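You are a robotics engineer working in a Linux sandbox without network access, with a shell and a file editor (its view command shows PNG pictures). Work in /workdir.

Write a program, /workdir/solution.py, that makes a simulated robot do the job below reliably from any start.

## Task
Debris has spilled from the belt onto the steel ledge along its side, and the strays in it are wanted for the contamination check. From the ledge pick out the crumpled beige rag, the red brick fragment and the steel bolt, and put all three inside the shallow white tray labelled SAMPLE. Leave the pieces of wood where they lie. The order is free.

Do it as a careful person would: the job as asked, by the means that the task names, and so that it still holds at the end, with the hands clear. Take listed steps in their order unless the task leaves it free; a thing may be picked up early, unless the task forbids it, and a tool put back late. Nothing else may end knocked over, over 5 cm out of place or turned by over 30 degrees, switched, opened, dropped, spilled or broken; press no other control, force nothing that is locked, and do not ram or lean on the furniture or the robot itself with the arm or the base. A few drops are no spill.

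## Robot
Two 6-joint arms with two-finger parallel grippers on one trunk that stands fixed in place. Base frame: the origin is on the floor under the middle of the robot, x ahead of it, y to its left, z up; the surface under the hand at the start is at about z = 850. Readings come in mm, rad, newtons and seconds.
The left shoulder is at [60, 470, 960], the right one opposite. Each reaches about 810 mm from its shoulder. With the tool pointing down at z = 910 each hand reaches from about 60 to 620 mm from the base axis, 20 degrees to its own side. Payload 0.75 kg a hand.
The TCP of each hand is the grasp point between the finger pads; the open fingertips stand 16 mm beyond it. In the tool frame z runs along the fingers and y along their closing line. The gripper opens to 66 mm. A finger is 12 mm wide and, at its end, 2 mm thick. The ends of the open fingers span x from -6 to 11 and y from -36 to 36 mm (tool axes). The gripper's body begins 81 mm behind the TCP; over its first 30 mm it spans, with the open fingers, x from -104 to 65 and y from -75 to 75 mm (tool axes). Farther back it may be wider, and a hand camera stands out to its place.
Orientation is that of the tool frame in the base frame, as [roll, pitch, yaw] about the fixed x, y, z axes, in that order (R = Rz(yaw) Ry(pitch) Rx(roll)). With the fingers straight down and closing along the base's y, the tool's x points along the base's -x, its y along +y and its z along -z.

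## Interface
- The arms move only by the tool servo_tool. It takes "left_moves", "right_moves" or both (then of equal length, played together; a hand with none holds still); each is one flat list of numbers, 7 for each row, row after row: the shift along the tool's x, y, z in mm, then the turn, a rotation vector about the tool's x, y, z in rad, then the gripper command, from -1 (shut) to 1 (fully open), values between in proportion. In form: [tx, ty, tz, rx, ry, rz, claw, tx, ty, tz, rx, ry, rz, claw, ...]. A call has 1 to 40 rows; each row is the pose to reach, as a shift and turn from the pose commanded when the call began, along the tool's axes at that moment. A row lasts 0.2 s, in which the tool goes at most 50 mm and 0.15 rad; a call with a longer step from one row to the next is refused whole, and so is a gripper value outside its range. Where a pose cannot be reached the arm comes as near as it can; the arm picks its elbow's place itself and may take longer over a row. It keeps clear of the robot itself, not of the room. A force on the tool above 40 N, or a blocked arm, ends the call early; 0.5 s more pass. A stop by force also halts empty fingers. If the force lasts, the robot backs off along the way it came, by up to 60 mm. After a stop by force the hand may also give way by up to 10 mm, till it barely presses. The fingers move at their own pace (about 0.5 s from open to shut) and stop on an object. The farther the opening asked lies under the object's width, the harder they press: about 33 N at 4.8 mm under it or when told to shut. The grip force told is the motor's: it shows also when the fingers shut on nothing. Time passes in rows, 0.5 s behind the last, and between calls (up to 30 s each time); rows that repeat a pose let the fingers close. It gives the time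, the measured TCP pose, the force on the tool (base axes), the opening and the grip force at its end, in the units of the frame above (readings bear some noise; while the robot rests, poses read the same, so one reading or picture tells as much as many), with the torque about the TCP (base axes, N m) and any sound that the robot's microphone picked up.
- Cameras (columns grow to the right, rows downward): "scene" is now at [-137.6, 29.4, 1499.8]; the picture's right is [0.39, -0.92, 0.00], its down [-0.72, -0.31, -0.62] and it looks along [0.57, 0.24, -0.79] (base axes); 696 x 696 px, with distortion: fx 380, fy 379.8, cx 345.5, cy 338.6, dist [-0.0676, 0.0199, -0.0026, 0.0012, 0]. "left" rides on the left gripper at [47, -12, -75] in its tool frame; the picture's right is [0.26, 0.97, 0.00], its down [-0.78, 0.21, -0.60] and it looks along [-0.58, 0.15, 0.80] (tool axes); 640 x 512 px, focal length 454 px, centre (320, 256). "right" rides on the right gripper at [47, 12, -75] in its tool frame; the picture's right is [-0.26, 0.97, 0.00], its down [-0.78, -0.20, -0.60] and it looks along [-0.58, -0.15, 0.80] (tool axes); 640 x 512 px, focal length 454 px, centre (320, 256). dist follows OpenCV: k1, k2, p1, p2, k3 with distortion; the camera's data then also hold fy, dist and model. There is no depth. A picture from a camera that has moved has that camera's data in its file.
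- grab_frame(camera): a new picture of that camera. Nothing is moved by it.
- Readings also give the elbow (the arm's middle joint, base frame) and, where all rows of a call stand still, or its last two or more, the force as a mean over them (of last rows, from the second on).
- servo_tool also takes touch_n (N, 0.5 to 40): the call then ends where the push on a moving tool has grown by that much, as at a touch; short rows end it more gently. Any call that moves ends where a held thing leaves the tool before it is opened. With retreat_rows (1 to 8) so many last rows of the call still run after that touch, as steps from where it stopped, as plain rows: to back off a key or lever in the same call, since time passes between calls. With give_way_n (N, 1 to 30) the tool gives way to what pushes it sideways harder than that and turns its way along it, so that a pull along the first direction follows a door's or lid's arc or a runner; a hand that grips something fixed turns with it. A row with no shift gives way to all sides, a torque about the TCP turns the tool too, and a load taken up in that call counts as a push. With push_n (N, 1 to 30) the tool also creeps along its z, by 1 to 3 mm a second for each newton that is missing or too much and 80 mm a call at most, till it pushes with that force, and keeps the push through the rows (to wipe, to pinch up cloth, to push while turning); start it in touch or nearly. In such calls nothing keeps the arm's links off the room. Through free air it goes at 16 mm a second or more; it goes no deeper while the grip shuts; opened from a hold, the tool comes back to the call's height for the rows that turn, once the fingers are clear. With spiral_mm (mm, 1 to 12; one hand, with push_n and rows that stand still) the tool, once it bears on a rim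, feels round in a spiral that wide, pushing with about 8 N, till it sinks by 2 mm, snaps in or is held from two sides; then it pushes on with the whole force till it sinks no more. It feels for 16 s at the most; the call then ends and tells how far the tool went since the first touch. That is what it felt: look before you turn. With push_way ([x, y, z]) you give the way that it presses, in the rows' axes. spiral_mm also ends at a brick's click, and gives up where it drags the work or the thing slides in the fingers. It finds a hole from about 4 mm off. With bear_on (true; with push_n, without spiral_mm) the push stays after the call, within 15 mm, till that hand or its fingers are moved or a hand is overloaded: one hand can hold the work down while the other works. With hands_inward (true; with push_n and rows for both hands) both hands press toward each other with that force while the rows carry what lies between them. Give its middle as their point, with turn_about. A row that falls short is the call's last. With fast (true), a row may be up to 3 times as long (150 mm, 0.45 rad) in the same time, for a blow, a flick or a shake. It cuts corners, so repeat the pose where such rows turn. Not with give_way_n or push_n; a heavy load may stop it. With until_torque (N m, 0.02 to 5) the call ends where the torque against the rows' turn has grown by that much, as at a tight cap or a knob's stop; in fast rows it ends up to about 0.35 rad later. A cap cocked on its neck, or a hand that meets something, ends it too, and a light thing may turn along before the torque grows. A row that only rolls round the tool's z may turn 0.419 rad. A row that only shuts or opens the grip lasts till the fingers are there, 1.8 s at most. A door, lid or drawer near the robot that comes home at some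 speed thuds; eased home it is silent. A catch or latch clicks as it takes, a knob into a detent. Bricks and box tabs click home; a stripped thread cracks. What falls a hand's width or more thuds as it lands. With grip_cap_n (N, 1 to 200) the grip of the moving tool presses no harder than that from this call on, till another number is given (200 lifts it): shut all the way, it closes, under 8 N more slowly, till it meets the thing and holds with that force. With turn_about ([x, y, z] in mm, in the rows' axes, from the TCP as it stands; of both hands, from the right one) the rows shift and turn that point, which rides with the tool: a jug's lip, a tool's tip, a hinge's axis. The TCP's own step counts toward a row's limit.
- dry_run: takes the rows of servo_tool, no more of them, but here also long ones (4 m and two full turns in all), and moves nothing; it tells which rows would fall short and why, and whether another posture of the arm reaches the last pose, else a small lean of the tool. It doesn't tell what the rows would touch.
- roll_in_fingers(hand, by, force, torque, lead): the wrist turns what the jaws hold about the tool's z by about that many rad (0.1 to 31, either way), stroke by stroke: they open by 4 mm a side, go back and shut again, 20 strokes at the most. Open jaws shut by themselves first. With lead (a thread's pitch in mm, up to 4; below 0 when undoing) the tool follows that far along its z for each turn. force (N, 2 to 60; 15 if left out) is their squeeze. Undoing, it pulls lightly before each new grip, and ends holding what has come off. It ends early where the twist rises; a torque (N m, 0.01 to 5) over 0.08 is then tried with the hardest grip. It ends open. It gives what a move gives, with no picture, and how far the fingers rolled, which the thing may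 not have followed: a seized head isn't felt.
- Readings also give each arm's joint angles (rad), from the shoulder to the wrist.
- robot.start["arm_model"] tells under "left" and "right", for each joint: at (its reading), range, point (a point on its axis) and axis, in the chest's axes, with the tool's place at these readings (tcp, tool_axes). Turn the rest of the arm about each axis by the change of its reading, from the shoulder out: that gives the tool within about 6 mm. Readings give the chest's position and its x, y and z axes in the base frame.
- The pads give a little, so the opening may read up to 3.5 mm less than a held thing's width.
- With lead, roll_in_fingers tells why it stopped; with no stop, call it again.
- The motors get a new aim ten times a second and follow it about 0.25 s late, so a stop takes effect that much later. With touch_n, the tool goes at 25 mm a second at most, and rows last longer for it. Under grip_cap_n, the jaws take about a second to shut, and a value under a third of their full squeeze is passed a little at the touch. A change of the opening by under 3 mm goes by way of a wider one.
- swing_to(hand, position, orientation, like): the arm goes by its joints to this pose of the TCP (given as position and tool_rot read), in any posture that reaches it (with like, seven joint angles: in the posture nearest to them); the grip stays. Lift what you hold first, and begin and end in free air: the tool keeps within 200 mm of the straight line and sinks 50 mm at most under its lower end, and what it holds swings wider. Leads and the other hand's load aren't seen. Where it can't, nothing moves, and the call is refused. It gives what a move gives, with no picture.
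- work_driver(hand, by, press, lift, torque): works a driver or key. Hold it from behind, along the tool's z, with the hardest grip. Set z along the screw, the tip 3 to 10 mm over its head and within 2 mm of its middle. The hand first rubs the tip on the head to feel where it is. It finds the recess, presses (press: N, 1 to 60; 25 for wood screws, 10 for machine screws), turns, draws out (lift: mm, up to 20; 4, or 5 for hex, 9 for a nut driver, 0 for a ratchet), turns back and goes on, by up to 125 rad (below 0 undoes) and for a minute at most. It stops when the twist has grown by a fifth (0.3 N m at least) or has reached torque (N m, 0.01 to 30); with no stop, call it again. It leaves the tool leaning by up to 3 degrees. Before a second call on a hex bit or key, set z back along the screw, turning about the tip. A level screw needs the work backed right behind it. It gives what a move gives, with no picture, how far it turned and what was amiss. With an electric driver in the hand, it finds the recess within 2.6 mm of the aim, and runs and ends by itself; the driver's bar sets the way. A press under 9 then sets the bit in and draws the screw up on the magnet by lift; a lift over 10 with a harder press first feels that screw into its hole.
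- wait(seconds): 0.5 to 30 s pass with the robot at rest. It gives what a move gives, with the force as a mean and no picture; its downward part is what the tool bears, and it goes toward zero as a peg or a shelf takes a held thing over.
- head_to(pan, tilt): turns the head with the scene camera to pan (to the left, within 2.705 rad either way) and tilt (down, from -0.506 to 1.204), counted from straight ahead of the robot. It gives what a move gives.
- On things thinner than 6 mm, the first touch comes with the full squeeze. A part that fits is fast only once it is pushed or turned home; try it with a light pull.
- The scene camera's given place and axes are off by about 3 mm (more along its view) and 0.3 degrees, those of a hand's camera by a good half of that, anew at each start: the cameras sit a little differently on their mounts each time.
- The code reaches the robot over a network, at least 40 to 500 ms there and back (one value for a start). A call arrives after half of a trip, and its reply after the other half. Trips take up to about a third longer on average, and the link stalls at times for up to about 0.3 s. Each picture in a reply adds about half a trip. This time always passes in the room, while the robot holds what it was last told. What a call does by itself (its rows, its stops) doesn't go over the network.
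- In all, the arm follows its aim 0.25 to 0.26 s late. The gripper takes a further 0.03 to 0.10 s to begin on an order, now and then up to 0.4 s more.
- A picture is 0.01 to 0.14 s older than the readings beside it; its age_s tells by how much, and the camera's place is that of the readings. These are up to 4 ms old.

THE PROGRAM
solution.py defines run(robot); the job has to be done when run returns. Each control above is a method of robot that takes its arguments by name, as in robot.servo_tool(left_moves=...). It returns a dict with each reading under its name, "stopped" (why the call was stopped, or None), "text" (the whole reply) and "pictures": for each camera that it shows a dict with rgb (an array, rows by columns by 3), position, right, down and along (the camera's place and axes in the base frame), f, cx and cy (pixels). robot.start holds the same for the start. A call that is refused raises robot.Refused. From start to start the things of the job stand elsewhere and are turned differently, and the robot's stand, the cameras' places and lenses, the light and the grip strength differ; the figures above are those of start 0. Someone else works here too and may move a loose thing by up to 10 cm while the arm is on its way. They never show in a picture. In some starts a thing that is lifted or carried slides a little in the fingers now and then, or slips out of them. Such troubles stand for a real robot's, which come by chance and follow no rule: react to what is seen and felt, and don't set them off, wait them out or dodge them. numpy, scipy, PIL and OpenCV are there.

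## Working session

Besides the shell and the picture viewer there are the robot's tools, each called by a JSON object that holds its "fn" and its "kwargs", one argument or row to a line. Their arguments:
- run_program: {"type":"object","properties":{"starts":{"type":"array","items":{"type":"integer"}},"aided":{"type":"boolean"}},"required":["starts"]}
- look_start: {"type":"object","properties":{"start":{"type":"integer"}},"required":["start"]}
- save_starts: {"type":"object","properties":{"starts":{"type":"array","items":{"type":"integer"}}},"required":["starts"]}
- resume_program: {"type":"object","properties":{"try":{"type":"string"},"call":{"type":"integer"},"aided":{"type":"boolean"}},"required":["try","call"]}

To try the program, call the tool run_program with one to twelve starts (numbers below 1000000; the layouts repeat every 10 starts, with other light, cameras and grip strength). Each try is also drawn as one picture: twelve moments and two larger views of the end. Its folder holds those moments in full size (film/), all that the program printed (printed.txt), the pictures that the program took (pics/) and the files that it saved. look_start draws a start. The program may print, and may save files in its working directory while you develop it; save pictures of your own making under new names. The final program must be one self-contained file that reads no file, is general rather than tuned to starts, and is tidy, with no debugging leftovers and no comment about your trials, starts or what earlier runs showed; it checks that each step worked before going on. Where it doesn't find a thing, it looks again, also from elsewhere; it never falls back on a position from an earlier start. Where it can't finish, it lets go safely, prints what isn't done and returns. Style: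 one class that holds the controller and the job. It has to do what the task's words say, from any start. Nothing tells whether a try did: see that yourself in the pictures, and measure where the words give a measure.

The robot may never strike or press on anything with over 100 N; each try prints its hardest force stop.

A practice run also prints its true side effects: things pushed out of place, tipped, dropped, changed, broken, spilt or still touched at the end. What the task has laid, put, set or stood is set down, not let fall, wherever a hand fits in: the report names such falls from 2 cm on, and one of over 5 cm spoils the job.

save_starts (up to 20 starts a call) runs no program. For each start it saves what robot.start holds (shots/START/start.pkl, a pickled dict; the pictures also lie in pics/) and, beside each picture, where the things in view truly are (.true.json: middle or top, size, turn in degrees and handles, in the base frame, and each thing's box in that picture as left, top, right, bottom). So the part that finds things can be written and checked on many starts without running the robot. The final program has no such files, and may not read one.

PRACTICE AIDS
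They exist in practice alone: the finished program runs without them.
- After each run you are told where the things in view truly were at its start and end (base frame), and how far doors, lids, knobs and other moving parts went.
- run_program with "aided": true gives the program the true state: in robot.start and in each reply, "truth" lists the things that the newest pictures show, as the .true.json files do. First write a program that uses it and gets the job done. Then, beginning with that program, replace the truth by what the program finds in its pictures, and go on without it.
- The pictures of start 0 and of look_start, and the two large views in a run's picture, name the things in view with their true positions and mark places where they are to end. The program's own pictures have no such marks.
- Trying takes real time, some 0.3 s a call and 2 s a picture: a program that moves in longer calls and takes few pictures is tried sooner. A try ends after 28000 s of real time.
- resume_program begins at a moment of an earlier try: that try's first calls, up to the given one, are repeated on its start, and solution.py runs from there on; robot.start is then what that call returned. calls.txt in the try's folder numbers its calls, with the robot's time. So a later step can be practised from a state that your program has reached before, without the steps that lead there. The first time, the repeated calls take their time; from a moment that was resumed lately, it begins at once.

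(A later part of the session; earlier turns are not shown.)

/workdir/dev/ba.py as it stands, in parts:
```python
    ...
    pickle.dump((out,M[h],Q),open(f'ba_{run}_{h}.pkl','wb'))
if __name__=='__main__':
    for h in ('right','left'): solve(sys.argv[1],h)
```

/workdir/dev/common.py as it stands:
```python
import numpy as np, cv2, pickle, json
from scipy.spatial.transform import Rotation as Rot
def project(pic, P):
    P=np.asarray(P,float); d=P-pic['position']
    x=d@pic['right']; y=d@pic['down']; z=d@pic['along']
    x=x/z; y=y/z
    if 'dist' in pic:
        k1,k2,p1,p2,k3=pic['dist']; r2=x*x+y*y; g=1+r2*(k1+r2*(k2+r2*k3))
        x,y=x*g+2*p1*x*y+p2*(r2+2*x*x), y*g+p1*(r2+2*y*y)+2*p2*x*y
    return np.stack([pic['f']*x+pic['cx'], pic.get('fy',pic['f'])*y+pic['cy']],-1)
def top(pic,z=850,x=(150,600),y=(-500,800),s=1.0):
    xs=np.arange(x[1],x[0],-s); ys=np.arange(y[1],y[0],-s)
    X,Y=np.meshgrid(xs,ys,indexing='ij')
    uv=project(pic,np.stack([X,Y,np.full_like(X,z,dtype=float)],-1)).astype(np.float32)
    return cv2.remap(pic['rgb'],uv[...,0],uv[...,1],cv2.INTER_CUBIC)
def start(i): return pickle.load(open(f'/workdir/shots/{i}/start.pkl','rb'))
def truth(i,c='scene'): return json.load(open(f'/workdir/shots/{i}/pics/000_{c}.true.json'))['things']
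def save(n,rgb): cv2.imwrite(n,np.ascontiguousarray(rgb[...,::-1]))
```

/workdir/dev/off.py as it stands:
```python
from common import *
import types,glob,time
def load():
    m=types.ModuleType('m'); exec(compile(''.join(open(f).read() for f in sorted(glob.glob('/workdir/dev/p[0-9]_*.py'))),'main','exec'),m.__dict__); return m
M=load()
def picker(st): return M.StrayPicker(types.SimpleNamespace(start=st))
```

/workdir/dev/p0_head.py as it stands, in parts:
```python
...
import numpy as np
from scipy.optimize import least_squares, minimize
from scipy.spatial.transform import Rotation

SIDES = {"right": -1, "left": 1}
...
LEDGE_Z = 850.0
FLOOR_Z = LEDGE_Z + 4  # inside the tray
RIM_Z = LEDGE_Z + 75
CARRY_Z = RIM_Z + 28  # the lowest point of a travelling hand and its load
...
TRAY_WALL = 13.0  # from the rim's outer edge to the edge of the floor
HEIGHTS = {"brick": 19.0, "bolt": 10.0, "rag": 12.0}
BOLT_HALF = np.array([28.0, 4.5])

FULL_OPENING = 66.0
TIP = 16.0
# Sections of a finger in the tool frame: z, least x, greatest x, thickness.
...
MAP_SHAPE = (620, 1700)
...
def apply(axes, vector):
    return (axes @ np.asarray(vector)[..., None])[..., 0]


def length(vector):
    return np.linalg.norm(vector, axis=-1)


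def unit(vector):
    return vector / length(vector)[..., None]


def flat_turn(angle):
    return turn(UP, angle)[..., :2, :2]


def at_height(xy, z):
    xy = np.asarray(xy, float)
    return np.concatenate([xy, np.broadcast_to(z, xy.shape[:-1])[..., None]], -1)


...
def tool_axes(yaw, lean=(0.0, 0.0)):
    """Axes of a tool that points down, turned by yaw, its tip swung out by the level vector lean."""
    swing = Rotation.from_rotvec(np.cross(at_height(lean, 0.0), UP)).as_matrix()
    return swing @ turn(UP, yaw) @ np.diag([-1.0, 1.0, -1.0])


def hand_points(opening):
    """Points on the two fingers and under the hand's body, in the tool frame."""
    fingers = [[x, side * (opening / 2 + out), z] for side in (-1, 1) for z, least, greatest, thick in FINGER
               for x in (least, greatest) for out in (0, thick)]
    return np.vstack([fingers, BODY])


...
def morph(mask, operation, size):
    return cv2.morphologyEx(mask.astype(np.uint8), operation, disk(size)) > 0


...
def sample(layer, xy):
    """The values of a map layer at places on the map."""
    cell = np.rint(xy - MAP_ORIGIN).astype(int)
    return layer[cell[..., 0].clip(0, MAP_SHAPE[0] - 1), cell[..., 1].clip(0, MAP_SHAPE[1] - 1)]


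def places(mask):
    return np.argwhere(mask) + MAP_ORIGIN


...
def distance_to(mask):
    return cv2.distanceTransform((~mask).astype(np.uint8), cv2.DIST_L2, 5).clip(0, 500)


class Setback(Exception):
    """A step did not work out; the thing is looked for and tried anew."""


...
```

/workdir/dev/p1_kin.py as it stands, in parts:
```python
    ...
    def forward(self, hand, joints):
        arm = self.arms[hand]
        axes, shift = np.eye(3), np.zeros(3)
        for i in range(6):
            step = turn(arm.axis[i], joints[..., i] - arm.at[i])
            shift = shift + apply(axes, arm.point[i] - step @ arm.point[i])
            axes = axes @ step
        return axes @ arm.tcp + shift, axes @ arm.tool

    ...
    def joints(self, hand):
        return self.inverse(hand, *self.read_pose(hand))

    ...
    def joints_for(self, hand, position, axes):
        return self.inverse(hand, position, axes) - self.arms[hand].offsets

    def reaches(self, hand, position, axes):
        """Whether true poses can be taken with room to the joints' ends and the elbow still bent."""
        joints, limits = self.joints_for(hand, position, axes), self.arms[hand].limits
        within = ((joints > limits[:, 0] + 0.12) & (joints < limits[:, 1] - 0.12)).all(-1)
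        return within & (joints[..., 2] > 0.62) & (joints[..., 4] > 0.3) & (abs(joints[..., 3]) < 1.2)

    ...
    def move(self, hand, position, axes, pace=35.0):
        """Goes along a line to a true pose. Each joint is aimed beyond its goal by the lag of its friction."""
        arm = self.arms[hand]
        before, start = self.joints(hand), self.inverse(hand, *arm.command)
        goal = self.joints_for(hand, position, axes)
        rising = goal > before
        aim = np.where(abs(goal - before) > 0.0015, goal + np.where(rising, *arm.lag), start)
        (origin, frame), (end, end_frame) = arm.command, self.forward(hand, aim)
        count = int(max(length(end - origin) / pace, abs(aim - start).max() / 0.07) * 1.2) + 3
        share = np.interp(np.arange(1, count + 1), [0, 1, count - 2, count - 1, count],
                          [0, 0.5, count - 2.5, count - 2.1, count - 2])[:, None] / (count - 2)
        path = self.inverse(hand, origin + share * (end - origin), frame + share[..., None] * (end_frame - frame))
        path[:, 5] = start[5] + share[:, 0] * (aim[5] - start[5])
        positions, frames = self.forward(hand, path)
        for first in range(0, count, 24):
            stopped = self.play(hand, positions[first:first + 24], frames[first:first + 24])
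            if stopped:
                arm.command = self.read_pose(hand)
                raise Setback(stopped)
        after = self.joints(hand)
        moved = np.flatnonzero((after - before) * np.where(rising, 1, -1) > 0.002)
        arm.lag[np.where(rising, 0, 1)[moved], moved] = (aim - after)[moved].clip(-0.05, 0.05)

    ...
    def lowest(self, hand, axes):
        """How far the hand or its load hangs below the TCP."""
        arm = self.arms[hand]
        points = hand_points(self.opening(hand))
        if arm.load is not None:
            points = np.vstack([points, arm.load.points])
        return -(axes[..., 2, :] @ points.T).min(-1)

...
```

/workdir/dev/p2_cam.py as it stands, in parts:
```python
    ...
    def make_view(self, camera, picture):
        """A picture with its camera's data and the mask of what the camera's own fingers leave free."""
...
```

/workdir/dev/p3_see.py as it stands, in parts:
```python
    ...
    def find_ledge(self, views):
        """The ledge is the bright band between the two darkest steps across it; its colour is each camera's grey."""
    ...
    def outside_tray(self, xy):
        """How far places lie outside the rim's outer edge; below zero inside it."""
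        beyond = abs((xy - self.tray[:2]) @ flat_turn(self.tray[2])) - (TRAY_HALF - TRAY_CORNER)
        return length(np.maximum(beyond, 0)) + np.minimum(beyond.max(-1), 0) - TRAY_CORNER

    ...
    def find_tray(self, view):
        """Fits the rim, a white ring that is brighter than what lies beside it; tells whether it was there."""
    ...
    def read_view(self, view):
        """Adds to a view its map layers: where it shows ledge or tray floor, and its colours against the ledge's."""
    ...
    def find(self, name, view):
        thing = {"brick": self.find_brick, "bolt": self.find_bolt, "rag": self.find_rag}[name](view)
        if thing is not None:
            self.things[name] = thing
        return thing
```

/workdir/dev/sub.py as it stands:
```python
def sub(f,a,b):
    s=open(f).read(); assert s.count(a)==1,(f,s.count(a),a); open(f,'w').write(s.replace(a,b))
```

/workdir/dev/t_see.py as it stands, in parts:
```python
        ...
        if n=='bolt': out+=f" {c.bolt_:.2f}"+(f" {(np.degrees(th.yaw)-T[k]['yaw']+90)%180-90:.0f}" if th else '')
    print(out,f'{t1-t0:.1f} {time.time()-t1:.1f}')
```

View /workdir/start0/pics/000_scene.png

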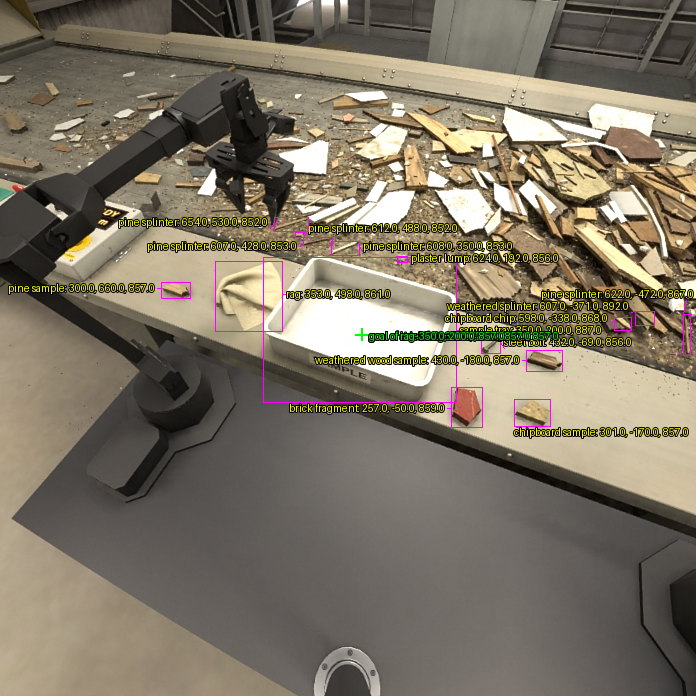

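```bash
cd /workdir; ls runs/*; ls runs/002_start0/pics | head -30; cat runs/004_start0/calls.txt | head -20; python3 -c "
import pickle
s=pickle.load(open('shots/0/start.pkl','rb'))
print(s.keys()); print(s['arm_model']['right']); print(s['pictures']['right'].keys())
import json; print(json.load(open('shots/0/pics/000_scene.true.json')))
"
```

```text
runs/002_start0:
calls.txt
film
film.png
log.pkl
pics
printed.txt
solution.py

runs/003_start4:
calls.txt
film
film.png
log.pkl
pics
printed.txt
solution.py

runs/003_start6:
calls.txt
film
film.png
log.pkl
pics
printed.txt
solution.py

runs/004_start0:
calls.txt
film
film.png
log.pkl
pics
printed.txt
solution.py
000_left.json
000_left.png
000_right.json
000_right.png
000_scene.json
000_scene.png
002_scene.json
002_scene.png
007_right.json
007_right.png
011_right.json
011_right.png
014_right.json
014_right.png
017_right.json
017_right.png
018_scene.json
018_scene.png
021_right.json
021_right.png
022_scene.json
022_scene.png
025_right.json
025_right.png
026_scene.json
026_scene.png
029_right.json
029_right.png
030_scene.json
030_scene.png
1 1.4 s head_to
2 2.6 s servo_tool
3 5.7 s swing_to
4 5.8 s grab_frame
5 7.8 s swing_to
6 7.9 s grab_frame
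7 9.2 s servo_tool
8 10.0 s servo_tool
9 10.1 s grab_frame
10 11.6 s servo_tool
11 12.4 s servo_tool
12 12.4 s grab_frame
13 13.5 s servo_tool
14 14.3 s servo_tool
15 14.4 s grab_frame
16 15.4 s servo_tool
17 16.2 s servo_tool
18 16.4 s grab_frame
19 19.5 s swing_to
20 21.0 s head_to
dict_keys(['stopped', 'text', 'time', 'left_position', 'left_tool_rot', 'left_contact_force', 'left_torque', 'left_opening', 'left_gripper_force', 'left_joint angles', 'left_elbow', 'right_position', 'right_tool_rot', 'right_contact_force', 'right_torque', 'right_opening', 'right_gripper_force', 'right_joint angles', 'right_elbow', 'chest position', 'chest axes', 'head pan, tilt', 'pictures', 'arm_model'])
{'at': [-0.00105, -0.3358, 0.0, 1.58389, 0.00105, 1.90084, -0.00227], 'range': [[-3.05433, 3.05433], [-1.81514, 1.22173], [0.0, 0.0], [0.03491, 3.10669], [-3.05433, 3.05433], [-1.8326, 2.19911], [-3.05433, 3.05433]], 'point': [[60.0, -470.0, -48.1], [60.0, -470.0, 0.0], [60.0, -470.0, 0.0], [17.4, -470.0, 302.9], [207.0, -470.1, 366.3], [301.9, -470.2, 398.0], [301.1, -470.1, 293.3]], 'axis': [[0.0, 0.0, 1.0], [0.001, 1.0, 0.0], [0.0, 0.0, 0.0], [0.001, 1.0, 0.0], [0.9484, -0.0009, 0.3172], [0.0007, 1.0, 0.001], [-0.0072, 0.001, -1.0]], 'slides': [False, False, False, False, False, False, False], 'tcp': [300.5, -470.0, 198.3], 'tool_axes': [[-1.0, -0.0007, 0.0065], [-0.0007, 1.0, 0.001], [-0.0065, 0.001, -1.0]]}
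dict_keys(['position', 'right', 'down', 'along', 'f', 'cx', 'cy', 'age_s', 'rgb'])
{'time_s': 0.0, 'things': [{'name': 'brick fragment', 'centre': [257.0, -50.0, 859.0], 'size': [73.0, 53.0, 19.0], 'yaw': 12.0, 'tilt': 0, 'foot_top_z': [850.0, 869.0], 'box': [451, 387, 482, 427]}, {'name': 'sample tray', 'centre': [350.0, 200.0, 887.0], 'size': [330.0, 240.0, 75.0], 'yaw': -90.0, 'tilt': 0, 'foot_top_z': [850.0, 925.0], 'box': [263, 257, 456, 402]}, {'name': 'steel bolt', 'centre': [432.0, -69.0, 856.0], 'size': [56.0, 13.0, 15.0], 'yaw': 156.0, 'tilt': 30, 'foot_top_z': [846.0, 867.0], 'box': [481, 337, 500, 353]}, {'name': 'rag', 'centre': [353.0, 498.0, 861.0], 'corners': [[485.0, 507.0, 851.0], [375.0, 581.0, 854.0], [259.0, 443.0, 851.0], [333.0, 399.0, 857.0]], 'top_z': 893.0, 'own_corners': [[345.0, 525.0, 851.0], [293.0, 473.0, 851.0], [259.0, 443.0, 851.0], [485.0, 507.0, 851.0]], 'lies_open': 0.46, 'box': [215, 261, 282, 331]}, {'name': 'pine sample', 'centre': [300.0, 660.0, 857.0], 'size': [70.0, 26.0, 14.0], 'yaw': -90.0, 'tilt': 0, 'foot_top_z': [850.0, 864.0], 'box': [161, 282, 190, 298]}, {'name': 'plastic tray', 'centre': [355.0, -690.0, 887.0], 'size': [330.0, 240.0, 75.0], 'yaw': -90.0, 'tilt': 0, 'foot_top_z': [850.0, 925.0]}, {'name': 'pine splinter', 'centre': [607.0, 428.0, 853.0], 'size': [83.0, 8.0, 6.0], 'yaw': -48.0, 'tilt': 0, 'foot_top_z': [850.0, 856.0], 'box': [303, 237, 332, 245]}, {'name': 'pine splinter', 'centre': [608.0, 350.0, 853.0], 'size': [93.0, 10.0, 6.0], 'yaw': -34.0, 'tilt': 0, 'foot_top_z': [850.0, 856.0], 'box': [331, 241, 359, 255]}, {'name': 'pine splinter', 'centre': [612.0, 488.0, 852.0], 'size': [26.0, 17.0, 4.0], 'yaw': -66.0, 'tilt': 0, 'foot_top_z': [850.0, 854.0], 'box': [295, 232, 304, 237]}, {'name': 'weathered splinter',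 'centre': [607.0, -371.0, 892.0], 'size': [44.0, 6.0, 6.0], 'yaw': -127.0, 'tilt': 1, 'foot_top_z': [889.0, 895.0], 'box': [635, 311, 654, 325]}, {'name': 'pine splinter', 'centre': [654.0, 530.0, 852.0], 'size': [124.0, 12.0, 5.0], 'yaw': -38.0, 'tilt': 0, 'foot_top_z': [850.0, 855.0], 'box': [274, 217, 308, 231]}, {'name': 'chipboard sample', 'centre': [301.0, -170.0, 857.0], 'size': [60.0, 44.0, 14.0], 'yaw': -90.0, 'tilt': 0, 'foot_top_z': [850.0, 864.0], 'box': [514, 399, 550, 426]}, {'name': 'pine splinter', 'centre': [622.0, -472.0, 867.0], 'size': [124.0, 7.0, 5.0], 'yaw': -3.0, 'tilt': 0, 'foot_top_z': [865.0, 870.0], 'box': [683, 314, 690, 355]}, {'name': 'plaster lump', 'centre': [624.0, 192.0, 856.0], 'size': [24.0, 18.0, 12.0], 'yaw': -47.0, 'tilt': 0, 'foot_top_z': [850.0, 862.0], 'box': [397, 256, 407, 262]}, {'name': 'chipboard chip', 'centre': [598.0, -338.0, 868.0], 'size': [38.0, 15.0, 6.0], 'yaw': -130.0, 'tilt': 0, 'foot_top_z': [865.0, 871.0], 'box': [614, 317, 631, 330]}, {'name': 'weathered wood sample', 'centre': [430.0, -180.0, 857.0], 'size': [70.0, 26.0, 14.0], 'yaw': -90.0, 'tilt': 0, 'foot_top_z': [850.0, 864.0], 'box': [526, 350, 562, 371]}]}
```

```bash
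cd /workdir/dev; df -h /workdir | tail -1
cat > p4_plan.py <<'EOF'
    # ---------------------------------------------------------------- planning

    def room_around(self, thing):
        """A map of the distance to the wood and to the other strays, below zero on them."""
        taken = self.clutter & ~morph(thing.mask, cv2.MORPH_DILATE, 5)
        for other in self.things.values():
            if other.name != thing.name:
                taken |= other.mask
        return distance_to(taken) - distance_to(~taken)

    def rate_poses(self, hand, spots, axes, points, in_tray, room, margin=0.0):
        """For finger tips over the spots: the TCPs that stand the points on the ground, and the cost of going there."""
        points = points @ np.swapaxes(axes, -1, -2)
        depth = -points[..., 2].min(-1)
        positions = at_height(spots - TIP * axes[:, :2, 2], (FLOOR_Z if in_tray else LEDGE_Z) + depth)
        points += positions[:, None]
        outside = self.outside_tray(points[..., :2])
        wall = np.maximum(-outside - TRAY_WALL if in_tray else outside, points[..., 2] - RIM_Z)
        others = np.maximum(sample(room, points[..., :2]), points[..., 2] - LEDGE_Z - HEIGHTS["brick"])
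        roll = self.joints_for(hand, positions, axes)[:, 5]
        cost = risk(wall.min(-1) - margin) + risk(others.min(-1) - margin) + 50 * (1 + axes[:, 2, 2])
        cost += 0.4 * abs(roll - self.joints(hand)[5]) + 0.1 * roll ** 2
        above = at_height(positions[:, :2], CARRY_Z + self.lowest(hand, axes))
        return positions, np.where(self.reaches(hand, positions, axes) & self.reaches(hand, above, axes), cost, np.inf)

    @staticmethod
    def holds(thing):
        """Ways to take a rigid thing between the pads: the tool's yaw, the middle, the width and a cost."""
        sides = ConvexHull(thing.cells - thing.centre).equations
        yaws, slides = np.radians(np.arange(0, 360, 4)), np.arange(-32, 33)
        normals = sides[:, :2] @ flat_turn(yaws)
        edges = (0.5 - sides[:, 2:] - normals[..., :1] * slides) / np.maximum(normals[..., 1:], 0.01)
        front = maximum_filter1d(np.where(normals[..., 1:] > 0.01, edges, 99).min(1), 9)
        slant = abs(np.gradient(uniform_filter1d(front, 7), axis=1))
        back, back_slant = (np.roll(values, len(yaws) // 2, 0)[:, ::-1] for values in (front, slant))
        cost = 30 * (slant ** 2 + back_slant ** 2) + (slides / 10) ** 2
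        usable = (slides % 4 == 0) & (abs(front + back - 33) < 28) & (cost < 14)
        way, slide = np.nonzero(usable)
        middles = thing.centre + apply(flat_turn(yaws[way]), np.column_stack([slides[slide], (front - back)[usable] / 2]))
        return yaws[way], middles, (front + back)[usable], cost[usable]

    @staticmethod
    def pinches(thing):
        """Ways to pinch up cloth, given as the holds are: near its middle and with both tips well on it."""
        depth = distance_to(~thing.mask)
        middles = thing.cells[(thing.cells % 12 == 0).all(1)]
        yaws, middles = np.radians(np.arange(0, 360, 30)).repeat(len(middles)), np.tile(middles, (12, 1))
        across = flat_turn(yaws)[..., 1] * FULL_OPENING / 2
        rim = np.minimum(sample(depth, middles + across), sample(depth, middles - across))
        cost = (length(middles - thing.centre) / 25) ** 2 + ((25 - rim).clip(0) / 10) ** 2
        return yaws, middles, np.full(len(yaws), 5.0), cost

    def plan_grasp(self, hand, thing):
        """The best pose and opening for taking a thing from above, or None."""
        cloth = thing.name == "rag"
        yaws, middles, widths, costs = self.pinches(thing) if cloth else self.holds(thing)
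        ways = flat_turn(np.arange(8) * np.pi / 4)[..., 0]
        leans = np.vstack([[[0.0, 0.0]], *(size * ways for size in (0.08, 0.16, 0.24, 0.34))])
        room, best = self.room_around(thing), Record(cost=COST_LIMIT, opening=None)
        for opening in (FULL_OPENING,) if cloth else (FULL_OPENING, 61, 56, 50, 34, 27, 21):
            spare = (opening - widths) / 2
            fitting = [k for k in np.argsort(costs + 2 * risk(spare)) if spare[k] > 2 and (cloth or spare[k] < 16)]
            if not fitting:
                continue
            k, lean, aside = (grid.ravel() for grid in np.meshgrid(fitting[:400 if cloth else 70], range(len(leans)),
                                                                   [0] if cloth else [-0.45, 0, 0.45]))
            axes, aside = tool_axes(yaws[k], leans[lean]), aside * spare[k]
            spots = middles[k] + aside[:, None] * axes[:, :2, 1]
            positions, cost = self.rate_poses(hand, spots, axes, hand_points(opening), thing.in_tray, room)
            raised_tip = (opening + widths[k]) / 2 * abs(axes[:, 2, 1]) / HEIGHTS[thing.name]
            cost += costs[k] + risk(spare[k] - aside) + risk(spare[k] + aside) + 6 * raised_tip ** 2
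            i = cost.argmin()
            if cost[i] < best.cost:
                best = Record(cost=cost[i], position=positions[i], axes=axes[i], opening=opening, width=widths[k[i]],
                              thing=thing, spot=spots[i], middle=middles[k[i]])
        return None if best.opening is None else best

    @staticmethod
    def load_of(grasp):
        """The thing as it will sit in the fingers: its corners and its middle in the tool frame."""
        thing = grasp.thing
        if thing.name == "rag":
            return Record(thing=thing, width=grasp.width, points=np.array([[0, 0, TIP + 8]]), middle=None, hang=RAG_HANG)
        ground, height = FLOOR_Z if thing.in_tray else LEDGE_Z, HEIGHTS[thing.name]
        corners = thing.cells[ConvexHull(thing.cells).vertices] + grasp.spot - grasp.middle
        points = np.vstack([at_height(corners, ground), at_height(corners, ground + height)])
        middle = at_height(thing.centre + grasp.spot - grasp.middle, ground + height / 2)
        return Record(thing=thing, width=grasp.width, points=(points - grasp.position) @ grasp.axes,
                      middle=(middle - grasp.position) @ grasp.axes, hang=0.0)

    def plan_release(self, hand, load, in_tray):
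        """The best pose for setting a load down in the tray, or on the ledge toward the other arm; or None."""
        cloth = load.thing.name == "rag"
        room = self.room_around(load.thing)
        grid = np.zeros(MAP_SHAPE, bool)
        grid[::15, ::15] = True
        spots = places(grid)
        outside = self.outside_tray(spots)
        if in_tray:
            free = outside < -35
            wish = length(spots - self.tray[:2]) / 12 if cloth else (spots[:, 1] - self.tray[1] + 150) / 50
        else:
            free = (outside > 80) & (spots[:, 0] > self.ledge_x[0] + 55) & (spots[:, 0] < self.ledge_x[1] - 55)
            free &= length(spots - self.arms[hand].point[1, :2]) < 560
            wish = length(spots - self.tray[:2]) / 30 + SIDES[hand] * (spots[:, 1] - self.tray[1]) / 60
        wish += (((100 if cloth else 70) - sample(room, spots)).clip(0) / 20) ** 2
        k, yaw, lean = (grid.ravel() for grid in np.meshgrid(np.flatnonzero(free), np.radians(np.arange(0, 360, 20)),
                                                             [0, 0.1, 0.2, 0.3, 0.4]))
        axes = tool_axes(yaw, lean[:, None] * unit(spots[k] - self.arms[hand].point[1, :2]))
        points = np.vstack([hand_points(min(load.width + 14, FULL_OPENING)), load.points])
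        positions, cost = self.rate_poses(hand, spots[k], axes, points, in_tray, room, margin=5.0)
        if not cloth:
            height = positions[:, 2] + axes[:, 2] @ load.middle - HEIGHTS[load.thing.name] / 2
            cost += ((height - (FLOOR_Z if in_tray else LEDGE_Z)) / 6) ** 2
        if not len(k) or cost.min() > COST_LIMIT:
            return None
        i = (cost + wish[k]).argmin()
        return Record(cost=cost[i], position=positions[i], axes=axes[i], spot=spots[k[i]])

EOF
python3 - <<'EOF'
from sub import sub
sub('p0_head.py','''from scipy.optimize import least_squares, minimize
''','''from scipy.ndimage import maximum_filter1d, uniform_filter1d
from scipy.optimize import least_squares
from scipy.spatial import ConvexHull
''')
sub('p0_head.py','''BOLT_HALF = np.array([28.0, 4.5])
''','''BOLT_HALF = np.array([28.0, 4.5])
RAG_HANG = 170.0  # below the finger tips
COST_LIMIT = 30.0  # a plan that costs more is not tried
''')
sub('p0_head.py','''class Setback(Exception):
    """A step did not work out; the thing is looked for and tried anew."""
''','''def risk(gap):
    """The cost of passing something with this gap."""
    return 12 * np.exp(-np.maximum(gap, -30) / 3.5)
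''')
sub('p0_head.py','for x in (least, greatest) for out','for x in (least, 0, greatest) for out')
sub('p1_kin.py','raise Setback(stopped)','raise RuntimeError(stopped)')
sub('p1_kin.py','''        arm = self.arms[hand]
        points = hand_points(self.opening(hand))
        if arm.load is not None:
            points = np.vstack([points, arm.load.points])
        return -(axes[..., 2, :] @ points.T).min(-1)
''','''        load, points = self.arms[hand].load, hand_points(self.opening(hand))
        if load is None:
            return -(axes[..., 2, :] @ points.T).min(-1)
        return -(axes[..., 2, :] @ np.vstack([points, load.points]).T).min(-1) + load.hang
''')
EOF
cat > t_plan.py <<'EOF'
from off import *
import sys
def desc(c,hand,g):
    if g is None: return 'None'
    j=c.joints_for(hand,g.position,g.axes)
    return f"c{g.cost:.1f} p{g.position.round()} lean {np.degrees(np.arccos(-g.axes[2,2])):.0f} ytilt {np.degrees(np.arcsin(g.axes[2,1])):.0f} roll {j[5]:.1f} elb {j[2]:.2f}"+(f" op {g.opening} w {g.width:.0f} off {(g.spot-g.middle).round(1)} sl {np.linalg.norm(g.middle-g.thing.centre):.0f}" if hasattr(g,'opening') else '')
if __name__=='__main__':
  for i in range(int(sys.argv[1]),int(sys.argv[2])):
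    st=start(i); c=picker(st)
    v=c.make_view('scene',st['pictures']['scene']); c.find_tray(v); c.find_ledge([v]); c.read_view(v)
    for n in ('brick','bolt','rag'): c.find(n,v)
    print(i,'tray',c.tray.round(1))
    for n,th in c.things.items():
        for hand in M.SIDES:
            t0=time.time(); g=c.plan_grasp(hand,th); t1=time.time()
            if g: r=c.plan_release(hand,c.load_of(g),True); print('  ',n,hand[0],desc(c,hand,g),'|',desc(c,hand,r),f'{t1-t0:.1f} {time.time()-t1:.1f}')
EOF
python3 t_plan.py 0 10
```

```text
/dev/vda        252G  1.9G   80G   3% /
0 tray [358.  201.    1.6]
   brick r c2.2 p[263. -49. 866.] lean 0 ytilt 0 roll 1.0 elb 1.51 op 66.0 w 46 off [0. 0.] sl 5 | None 0.6 0.8
   brick l c2.4 p[262. -49. 867.] lean 5 ytilt -0 roll 1.3 elb 0.97 op 66.0 w 46 off [0. 0.] sl 5 | c0.5 p[345. 105. 874.] lean 0 ytilt 0 roll -0.5 elb 1.53 0.7 0.6
   bolt r c1.7 p[436. -66. 866.] lean nan ytilt 0 roll 1.2 elb 0.97 op 34 w 12 off [0. 0.] sl 0 | None 0.5 0.7
   rag l c0.1 p[372. 492. 866.] lean 0 ytilt 0 roll -0.1 elb 2.18 op 66.0 w 5 off [0. 0.] sl 3 | c0.1 p[360. 195. 878.] lean 0 ytilt 0 roll 0.0 elb 1.79 0.3 0.5
1 tray [316.  150.5   1.6]
   brick r c2.6 p[256. -88. 866.] lean 0 ytilt 0 roll -0.9 elb 1.70 op 66.0 w 46 off [0. 0.] sl 5 | c3.8 p[299.  57. 876.] lean 11 ytilt 6 roll 2.5 elb 1.06 0.6 0.6
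   brick l c10.4 p[251. -79. 870.] lean 9 ytilt 4 roll 0.0 elb 0.95 op 66.0 w 47 off [0. 0.] sl 4 | c1.0 p[299.  46. 876.] lean 6 ytilt 2 roll -0.3 elb 1.51 0.6 0.5
   bolt r c2.1 p[445. -70. 868.] lean 5 ytilt 4 roll 0.2 elb 1.03 op 34 w 12 off [0. 0.] sl 0 | c2.0 p[255.  45. 873.] lean 0 ytilt 0 roll 1.2 elb 0.96 0.4 0.7
   rag l c0.2 p[348. 432. 866.] lean 0 ytilt 0 roll 0.7 elb 2.27 op 66.0 w 5 off [0. 0.] sl 6 | c0.1 p[315. 150. 878.] lean 0 ytilt 0 roll 0.5 elb 1.78 0.3 0.5
2 tray [365.  148.    1.7]
   brick r c3.7 p[251. -97. 868.] lean 5 ytilt 2 roll 0.8 elb 1.82 op 66.0 w 45 off [0. 0.] sl 0 | c5.6 p[343.  42. 879.] lean 11 ytilt 7 roll 2.5 elb 1.00 0.6 0.7
   brick l c7.8 p[245. -94. 874.] lean 14 ytilt -12 roll 1.6 elb 0.96 op 66.0 w 44 off [0. 0.] sl 4 | c0.8 p[359.  76. 883.] lean 6 ytilt -3 roll 0.6 elb 1.45 0.6 0.8
   bolt r c2.6 p[397. -75. 869.] lean 9 ytilt 6 roll -0.1 elb 1.36 op 34 w 11 off [0. 0.] sl 4 | c3.4 p[314.  44. 875.] lean 6 ytilt 5 roll 1.1 elb 0.94 0.5 0.5
   rag l c0.1 p[360. 432. 866.] lean 0 ytilt 0 roll 0.6 elb 2.22 op 66.0 w 5 off [0. 0.] sl 7 | c0.1 p[360. 150. 878.] lean 0 ytilt 0 roll 0.5 elb 1.64 0.4 0.5
3 tray [352.5 147.5   1.6]
   brick r c12.8 p[323. -73. 877.] lean 19 ytilt 19 roll 0.7 elb 1.73 op 66.0 w 45 off [ 0.  -4.5] sl 4 | c2.9 p[299.  72. 886.] lean 11 ytilt 10 roll 1.2 elb 0.93 0.6 0.9
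   bolt r c1.5 p[ 486. -138.  866.] lean 0 ytilt 0 roll -1.1 elb 1.05 op 34 w 11 off [0. 0.] sl 0 | c3.3 p[314.  44. 872.] lean 6 ytilt 3 roll 2.5 elb 0.94 0.5 0.5
   rag l c0.2 p[360. 432. 866.] lean 0 ytilt 0 roll 0.6 elb 2.22 op 66.0 w 5 off [0. 0.] sl 5 | c0.1 p[345. 150. 878.] lean 0 ytilt 0 roll 0.8 elb 1.69 0.3 0.5
4 tray [341.5 160.5   1.6]
   brick r c1.3 p[ 338. -125.  866.] lean 0 ytilt 0 roll 0.2 elb 1.63 op 66.0 w 44 off [0. 0.] sl 5 | c5.5 p[314.  57. 876.] lean 11 ytilt 7 roll 2.5 elb 1.01 0.9 0.8
   bolt r c8.1 p[384. -52. 870.] lean 19 ytilt 9 roll 1.0 elb 1.18 op 34 w 11 off [0. 0.] sl 12 | c3.7 p[299.  72. 880.] lean 11 ytilt 6 roll 2.6 elb 0.94 0.5 0.5
   rag l c0.2 p[360. 444. 866.] lean 0 ytilt 0 roll 0.6 elb 2.23 op 66.0 w 5 off [0. 0.] sl 7 | c0.0 p[345. 165. 878.] lean 0 ytilt 0 roll 0.5 elb 1.74 0.3 0.6
5 tray [313.  154.    1.8]
   brick r c5.4 p[233. -96. 870.] lean 14 ytilt 5 roll 0.9 elb 1.97 op 66.0 w 43 off [0. 0.] sl 4 | c2.0 p[299.  44. 880.] lean 6 ytilt -3 roll -0.6 elb 0.98 0.7 0.8
   brick l c15.8 p[218. -95. 872.] lean 14 ytilt -12 roll 1.7 elb 1.01 op 50 w 37 off [0. 0.] sl 20 | c0.8 p[314.  76. 881.] lean 6 ytilt -2 roll 0.3 elb 1.59 0.6 0.7
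   bolt r c1.0 p[ 353. -167.  866.] lean 0 ytilt 0 roll -0.2 elb 1.74 op 34 w 11 off [0. 0.] sl 0 | c2.7 p[285.  30. 870.] lean 0 ytilt 0 roll -0.6 elb 0.99 0.5 0.6
   rag l c0.1 p[360. 444. 866.] lean 0 ytilt 0 roll 0.1 elb 2.23 op 66.0 w 5 off [0. 0.] sl 5 | c0.1 p[315. 150. 878.] lean 0 ytilt 0 roll 0.2 elb 1.78 0.3 0.5
6 tray [329.5 211.    1.7]
   brick r c1.4 p[255. -77. 866.] lean 0 ytilt 0 roll -0.4 elb 1.66 op 66.0 w 44 off [0. 0.] sl 4 | None 0.6 0.7
   brick l c2.3 p[255. -75. 868.] lean 9 ytilt 1 roll -0.5 elb 0.99 op 66.0 w 44 off [0. 0.] sl 4 | c0.7 p[329. 121. 874.] lean 6 ytilt 1 roll -0.1 elb 1.73 0.6 0.8
   bolt r c1.3 p[ 370. -170.  866.] lean 0 ytilt 0 roll 0.7 elb 1.69 op 34 w 11 off [0. 0.] sl 0 | None 0.5 0.6
   rag l c0.2 p[360. 492. 866.] lean 0 ytilt 0 roll 0.4 elb 2.23 op 66.0 w 5 off [0. 0.] sl 4 | c0.1 p[330. 210. 878.] lean 0 ytilt 0 roll 0.8 elb 1.93 0.3 0.5
7 tray [311.  219.    1.7]
   brick r c1.8 p[240. -32. 866.] lean 0 ytilt 0 roll -0.8 elb 1.48 op 66.0 w 45 off [0. 0.] sl 2 | None 0.6 0.8
   brick l c1.8 p[242. -37. 868.] lean 5 ytilt 2 roll 0.2 elb 0.95 op 66.0 w 45 off [0. 0.] sl 4 | c0.5 p[300. 120. 875.] lean 0 ytilt 0 roll -0.4 elb 1.71 0.7 0.6
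   bolt r c1.6 p[350. -75. 866.] lean nan ytilt 0 roll 1.4 elb 1.39 op 34 w 11 off [0. 0.] sl 0 | None 0.5 0.7
   bolt l c4.4 p[346. -71. 870.] lean 19 ytilt -6 roll 0.7 elb 1.00 op 34 w 11 off [0. 0.] sl 0 | c1.5 p[313. 123. 878.] lean 11 ytilt -3 roll 0.2 elb 1.87 0.5 0.6
   rag l c0.2 p[360. 492. 866.] lean 0 ytilt 0 roll 0.4 elb 2.23 op 66.0 w 5 off [0. 0.] sl 4 | c0.1 p[315. 225. 878.] lean 0 ytilt 0 roll 0.1 elb 2.01 0.3 0.6
8 tray [363.5 175.    1.6]
   brick r c1.8 p[265. -88. 866.] lean 0 ytilt 0 roll 0.0 elb 1.68 op 66.0 w 44 off [0. 0.] sl 4 | c20.8 p[343.  71. 877.] lean 17 ytilt 5 roll 2.8 elb 0.97 0.7 0.8
   brick l c4.2 p[263. -92. 870.] lean 14 ytilt 4 roll -0.7 elb 0.95 op 66.0 w 42 off [0. 0.] sl 4 | c1.2 p[344.  76. 879.] lean 6 ytilt 2 roll -0.5 elb 1.51 0.8 0.6
   bolt r c1.4 p[ 348. -140.  866.] lean 0 ytilt 0 roll 1.5 elb 1.66 op 34 w 11 off [0. 0.] sl 0 | c11.5 p[313.  86. 877.] lean 17 ytilt 10 roll 2.5 elb 0.96 0.6 0.8
   rag l c0.2 p[372. 444. 866.] lean 0 ytilt 0 roll 0.1 elb 2.18 op 66.0 w 5 off [0. 0.] sl 4 | c0.0 p[360. 180. 878.] lean 0 ytilt 0 roll 0.4 elb 1.74 0.3 0.7
9 tray [3.765e+02 1.925e+02 1.000e-01]
   brick r c1.8 p[319. -66. 866.] lean 0 ytilt 0 roll 0.8 elb 1.45 op 66.0 w 45 off [0. 0.] sl 5 | None 0.7 0.9
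   brick l c5.1 p[316. -63. 873.] lean 14 ytilt -10 roll 1.3 elb 1.00 op 66.0 w 45 off [0. 0.] sl 5 | c0.6 p[329. 166. 881.] lean 6 ytilt -3 roll 0.5 elb 1.88 0.7 0.7
   bolt r c1.2 p[ 400. -145.  866.] lean nan ytilt 0 roll 0.3 elb 1.50 op 34 w 11 off [0. 0.] sl 0 | None 0.7 0.9
   rag l c0.1 p[360. 444. 866.] lean 0 ytilt 0 roll 0.6 elb 2.23 op 66.0 w 5 off [0. 0.] sl 3 | c0.1 p[375. 195. 878.] lean 0 ytilt 0 roll 0.7 elb 1.74 0.3 0.5/workdir/dev/t_plan.py:6: RuntimeWarning: invalid value encountered in arccos
  return f"c{g.cost:.1f} p{g.position.round()} lean {np.degrees(np.arccos(-g.axes[2,2])):.0f} ytilt {np.degrees(np.arcsin(g.axes[2,1])):.0f} roll {j[5]:.1f} elb {j[2]:.2f}"+(f" op {g.opening} w {g.width:.0f} off {(g.spot-g.middle).round(1)} sl {np.linalg.norm(g.middle-g.thing.centre):.0f}" if hasattr(g,'opening') else '')
```

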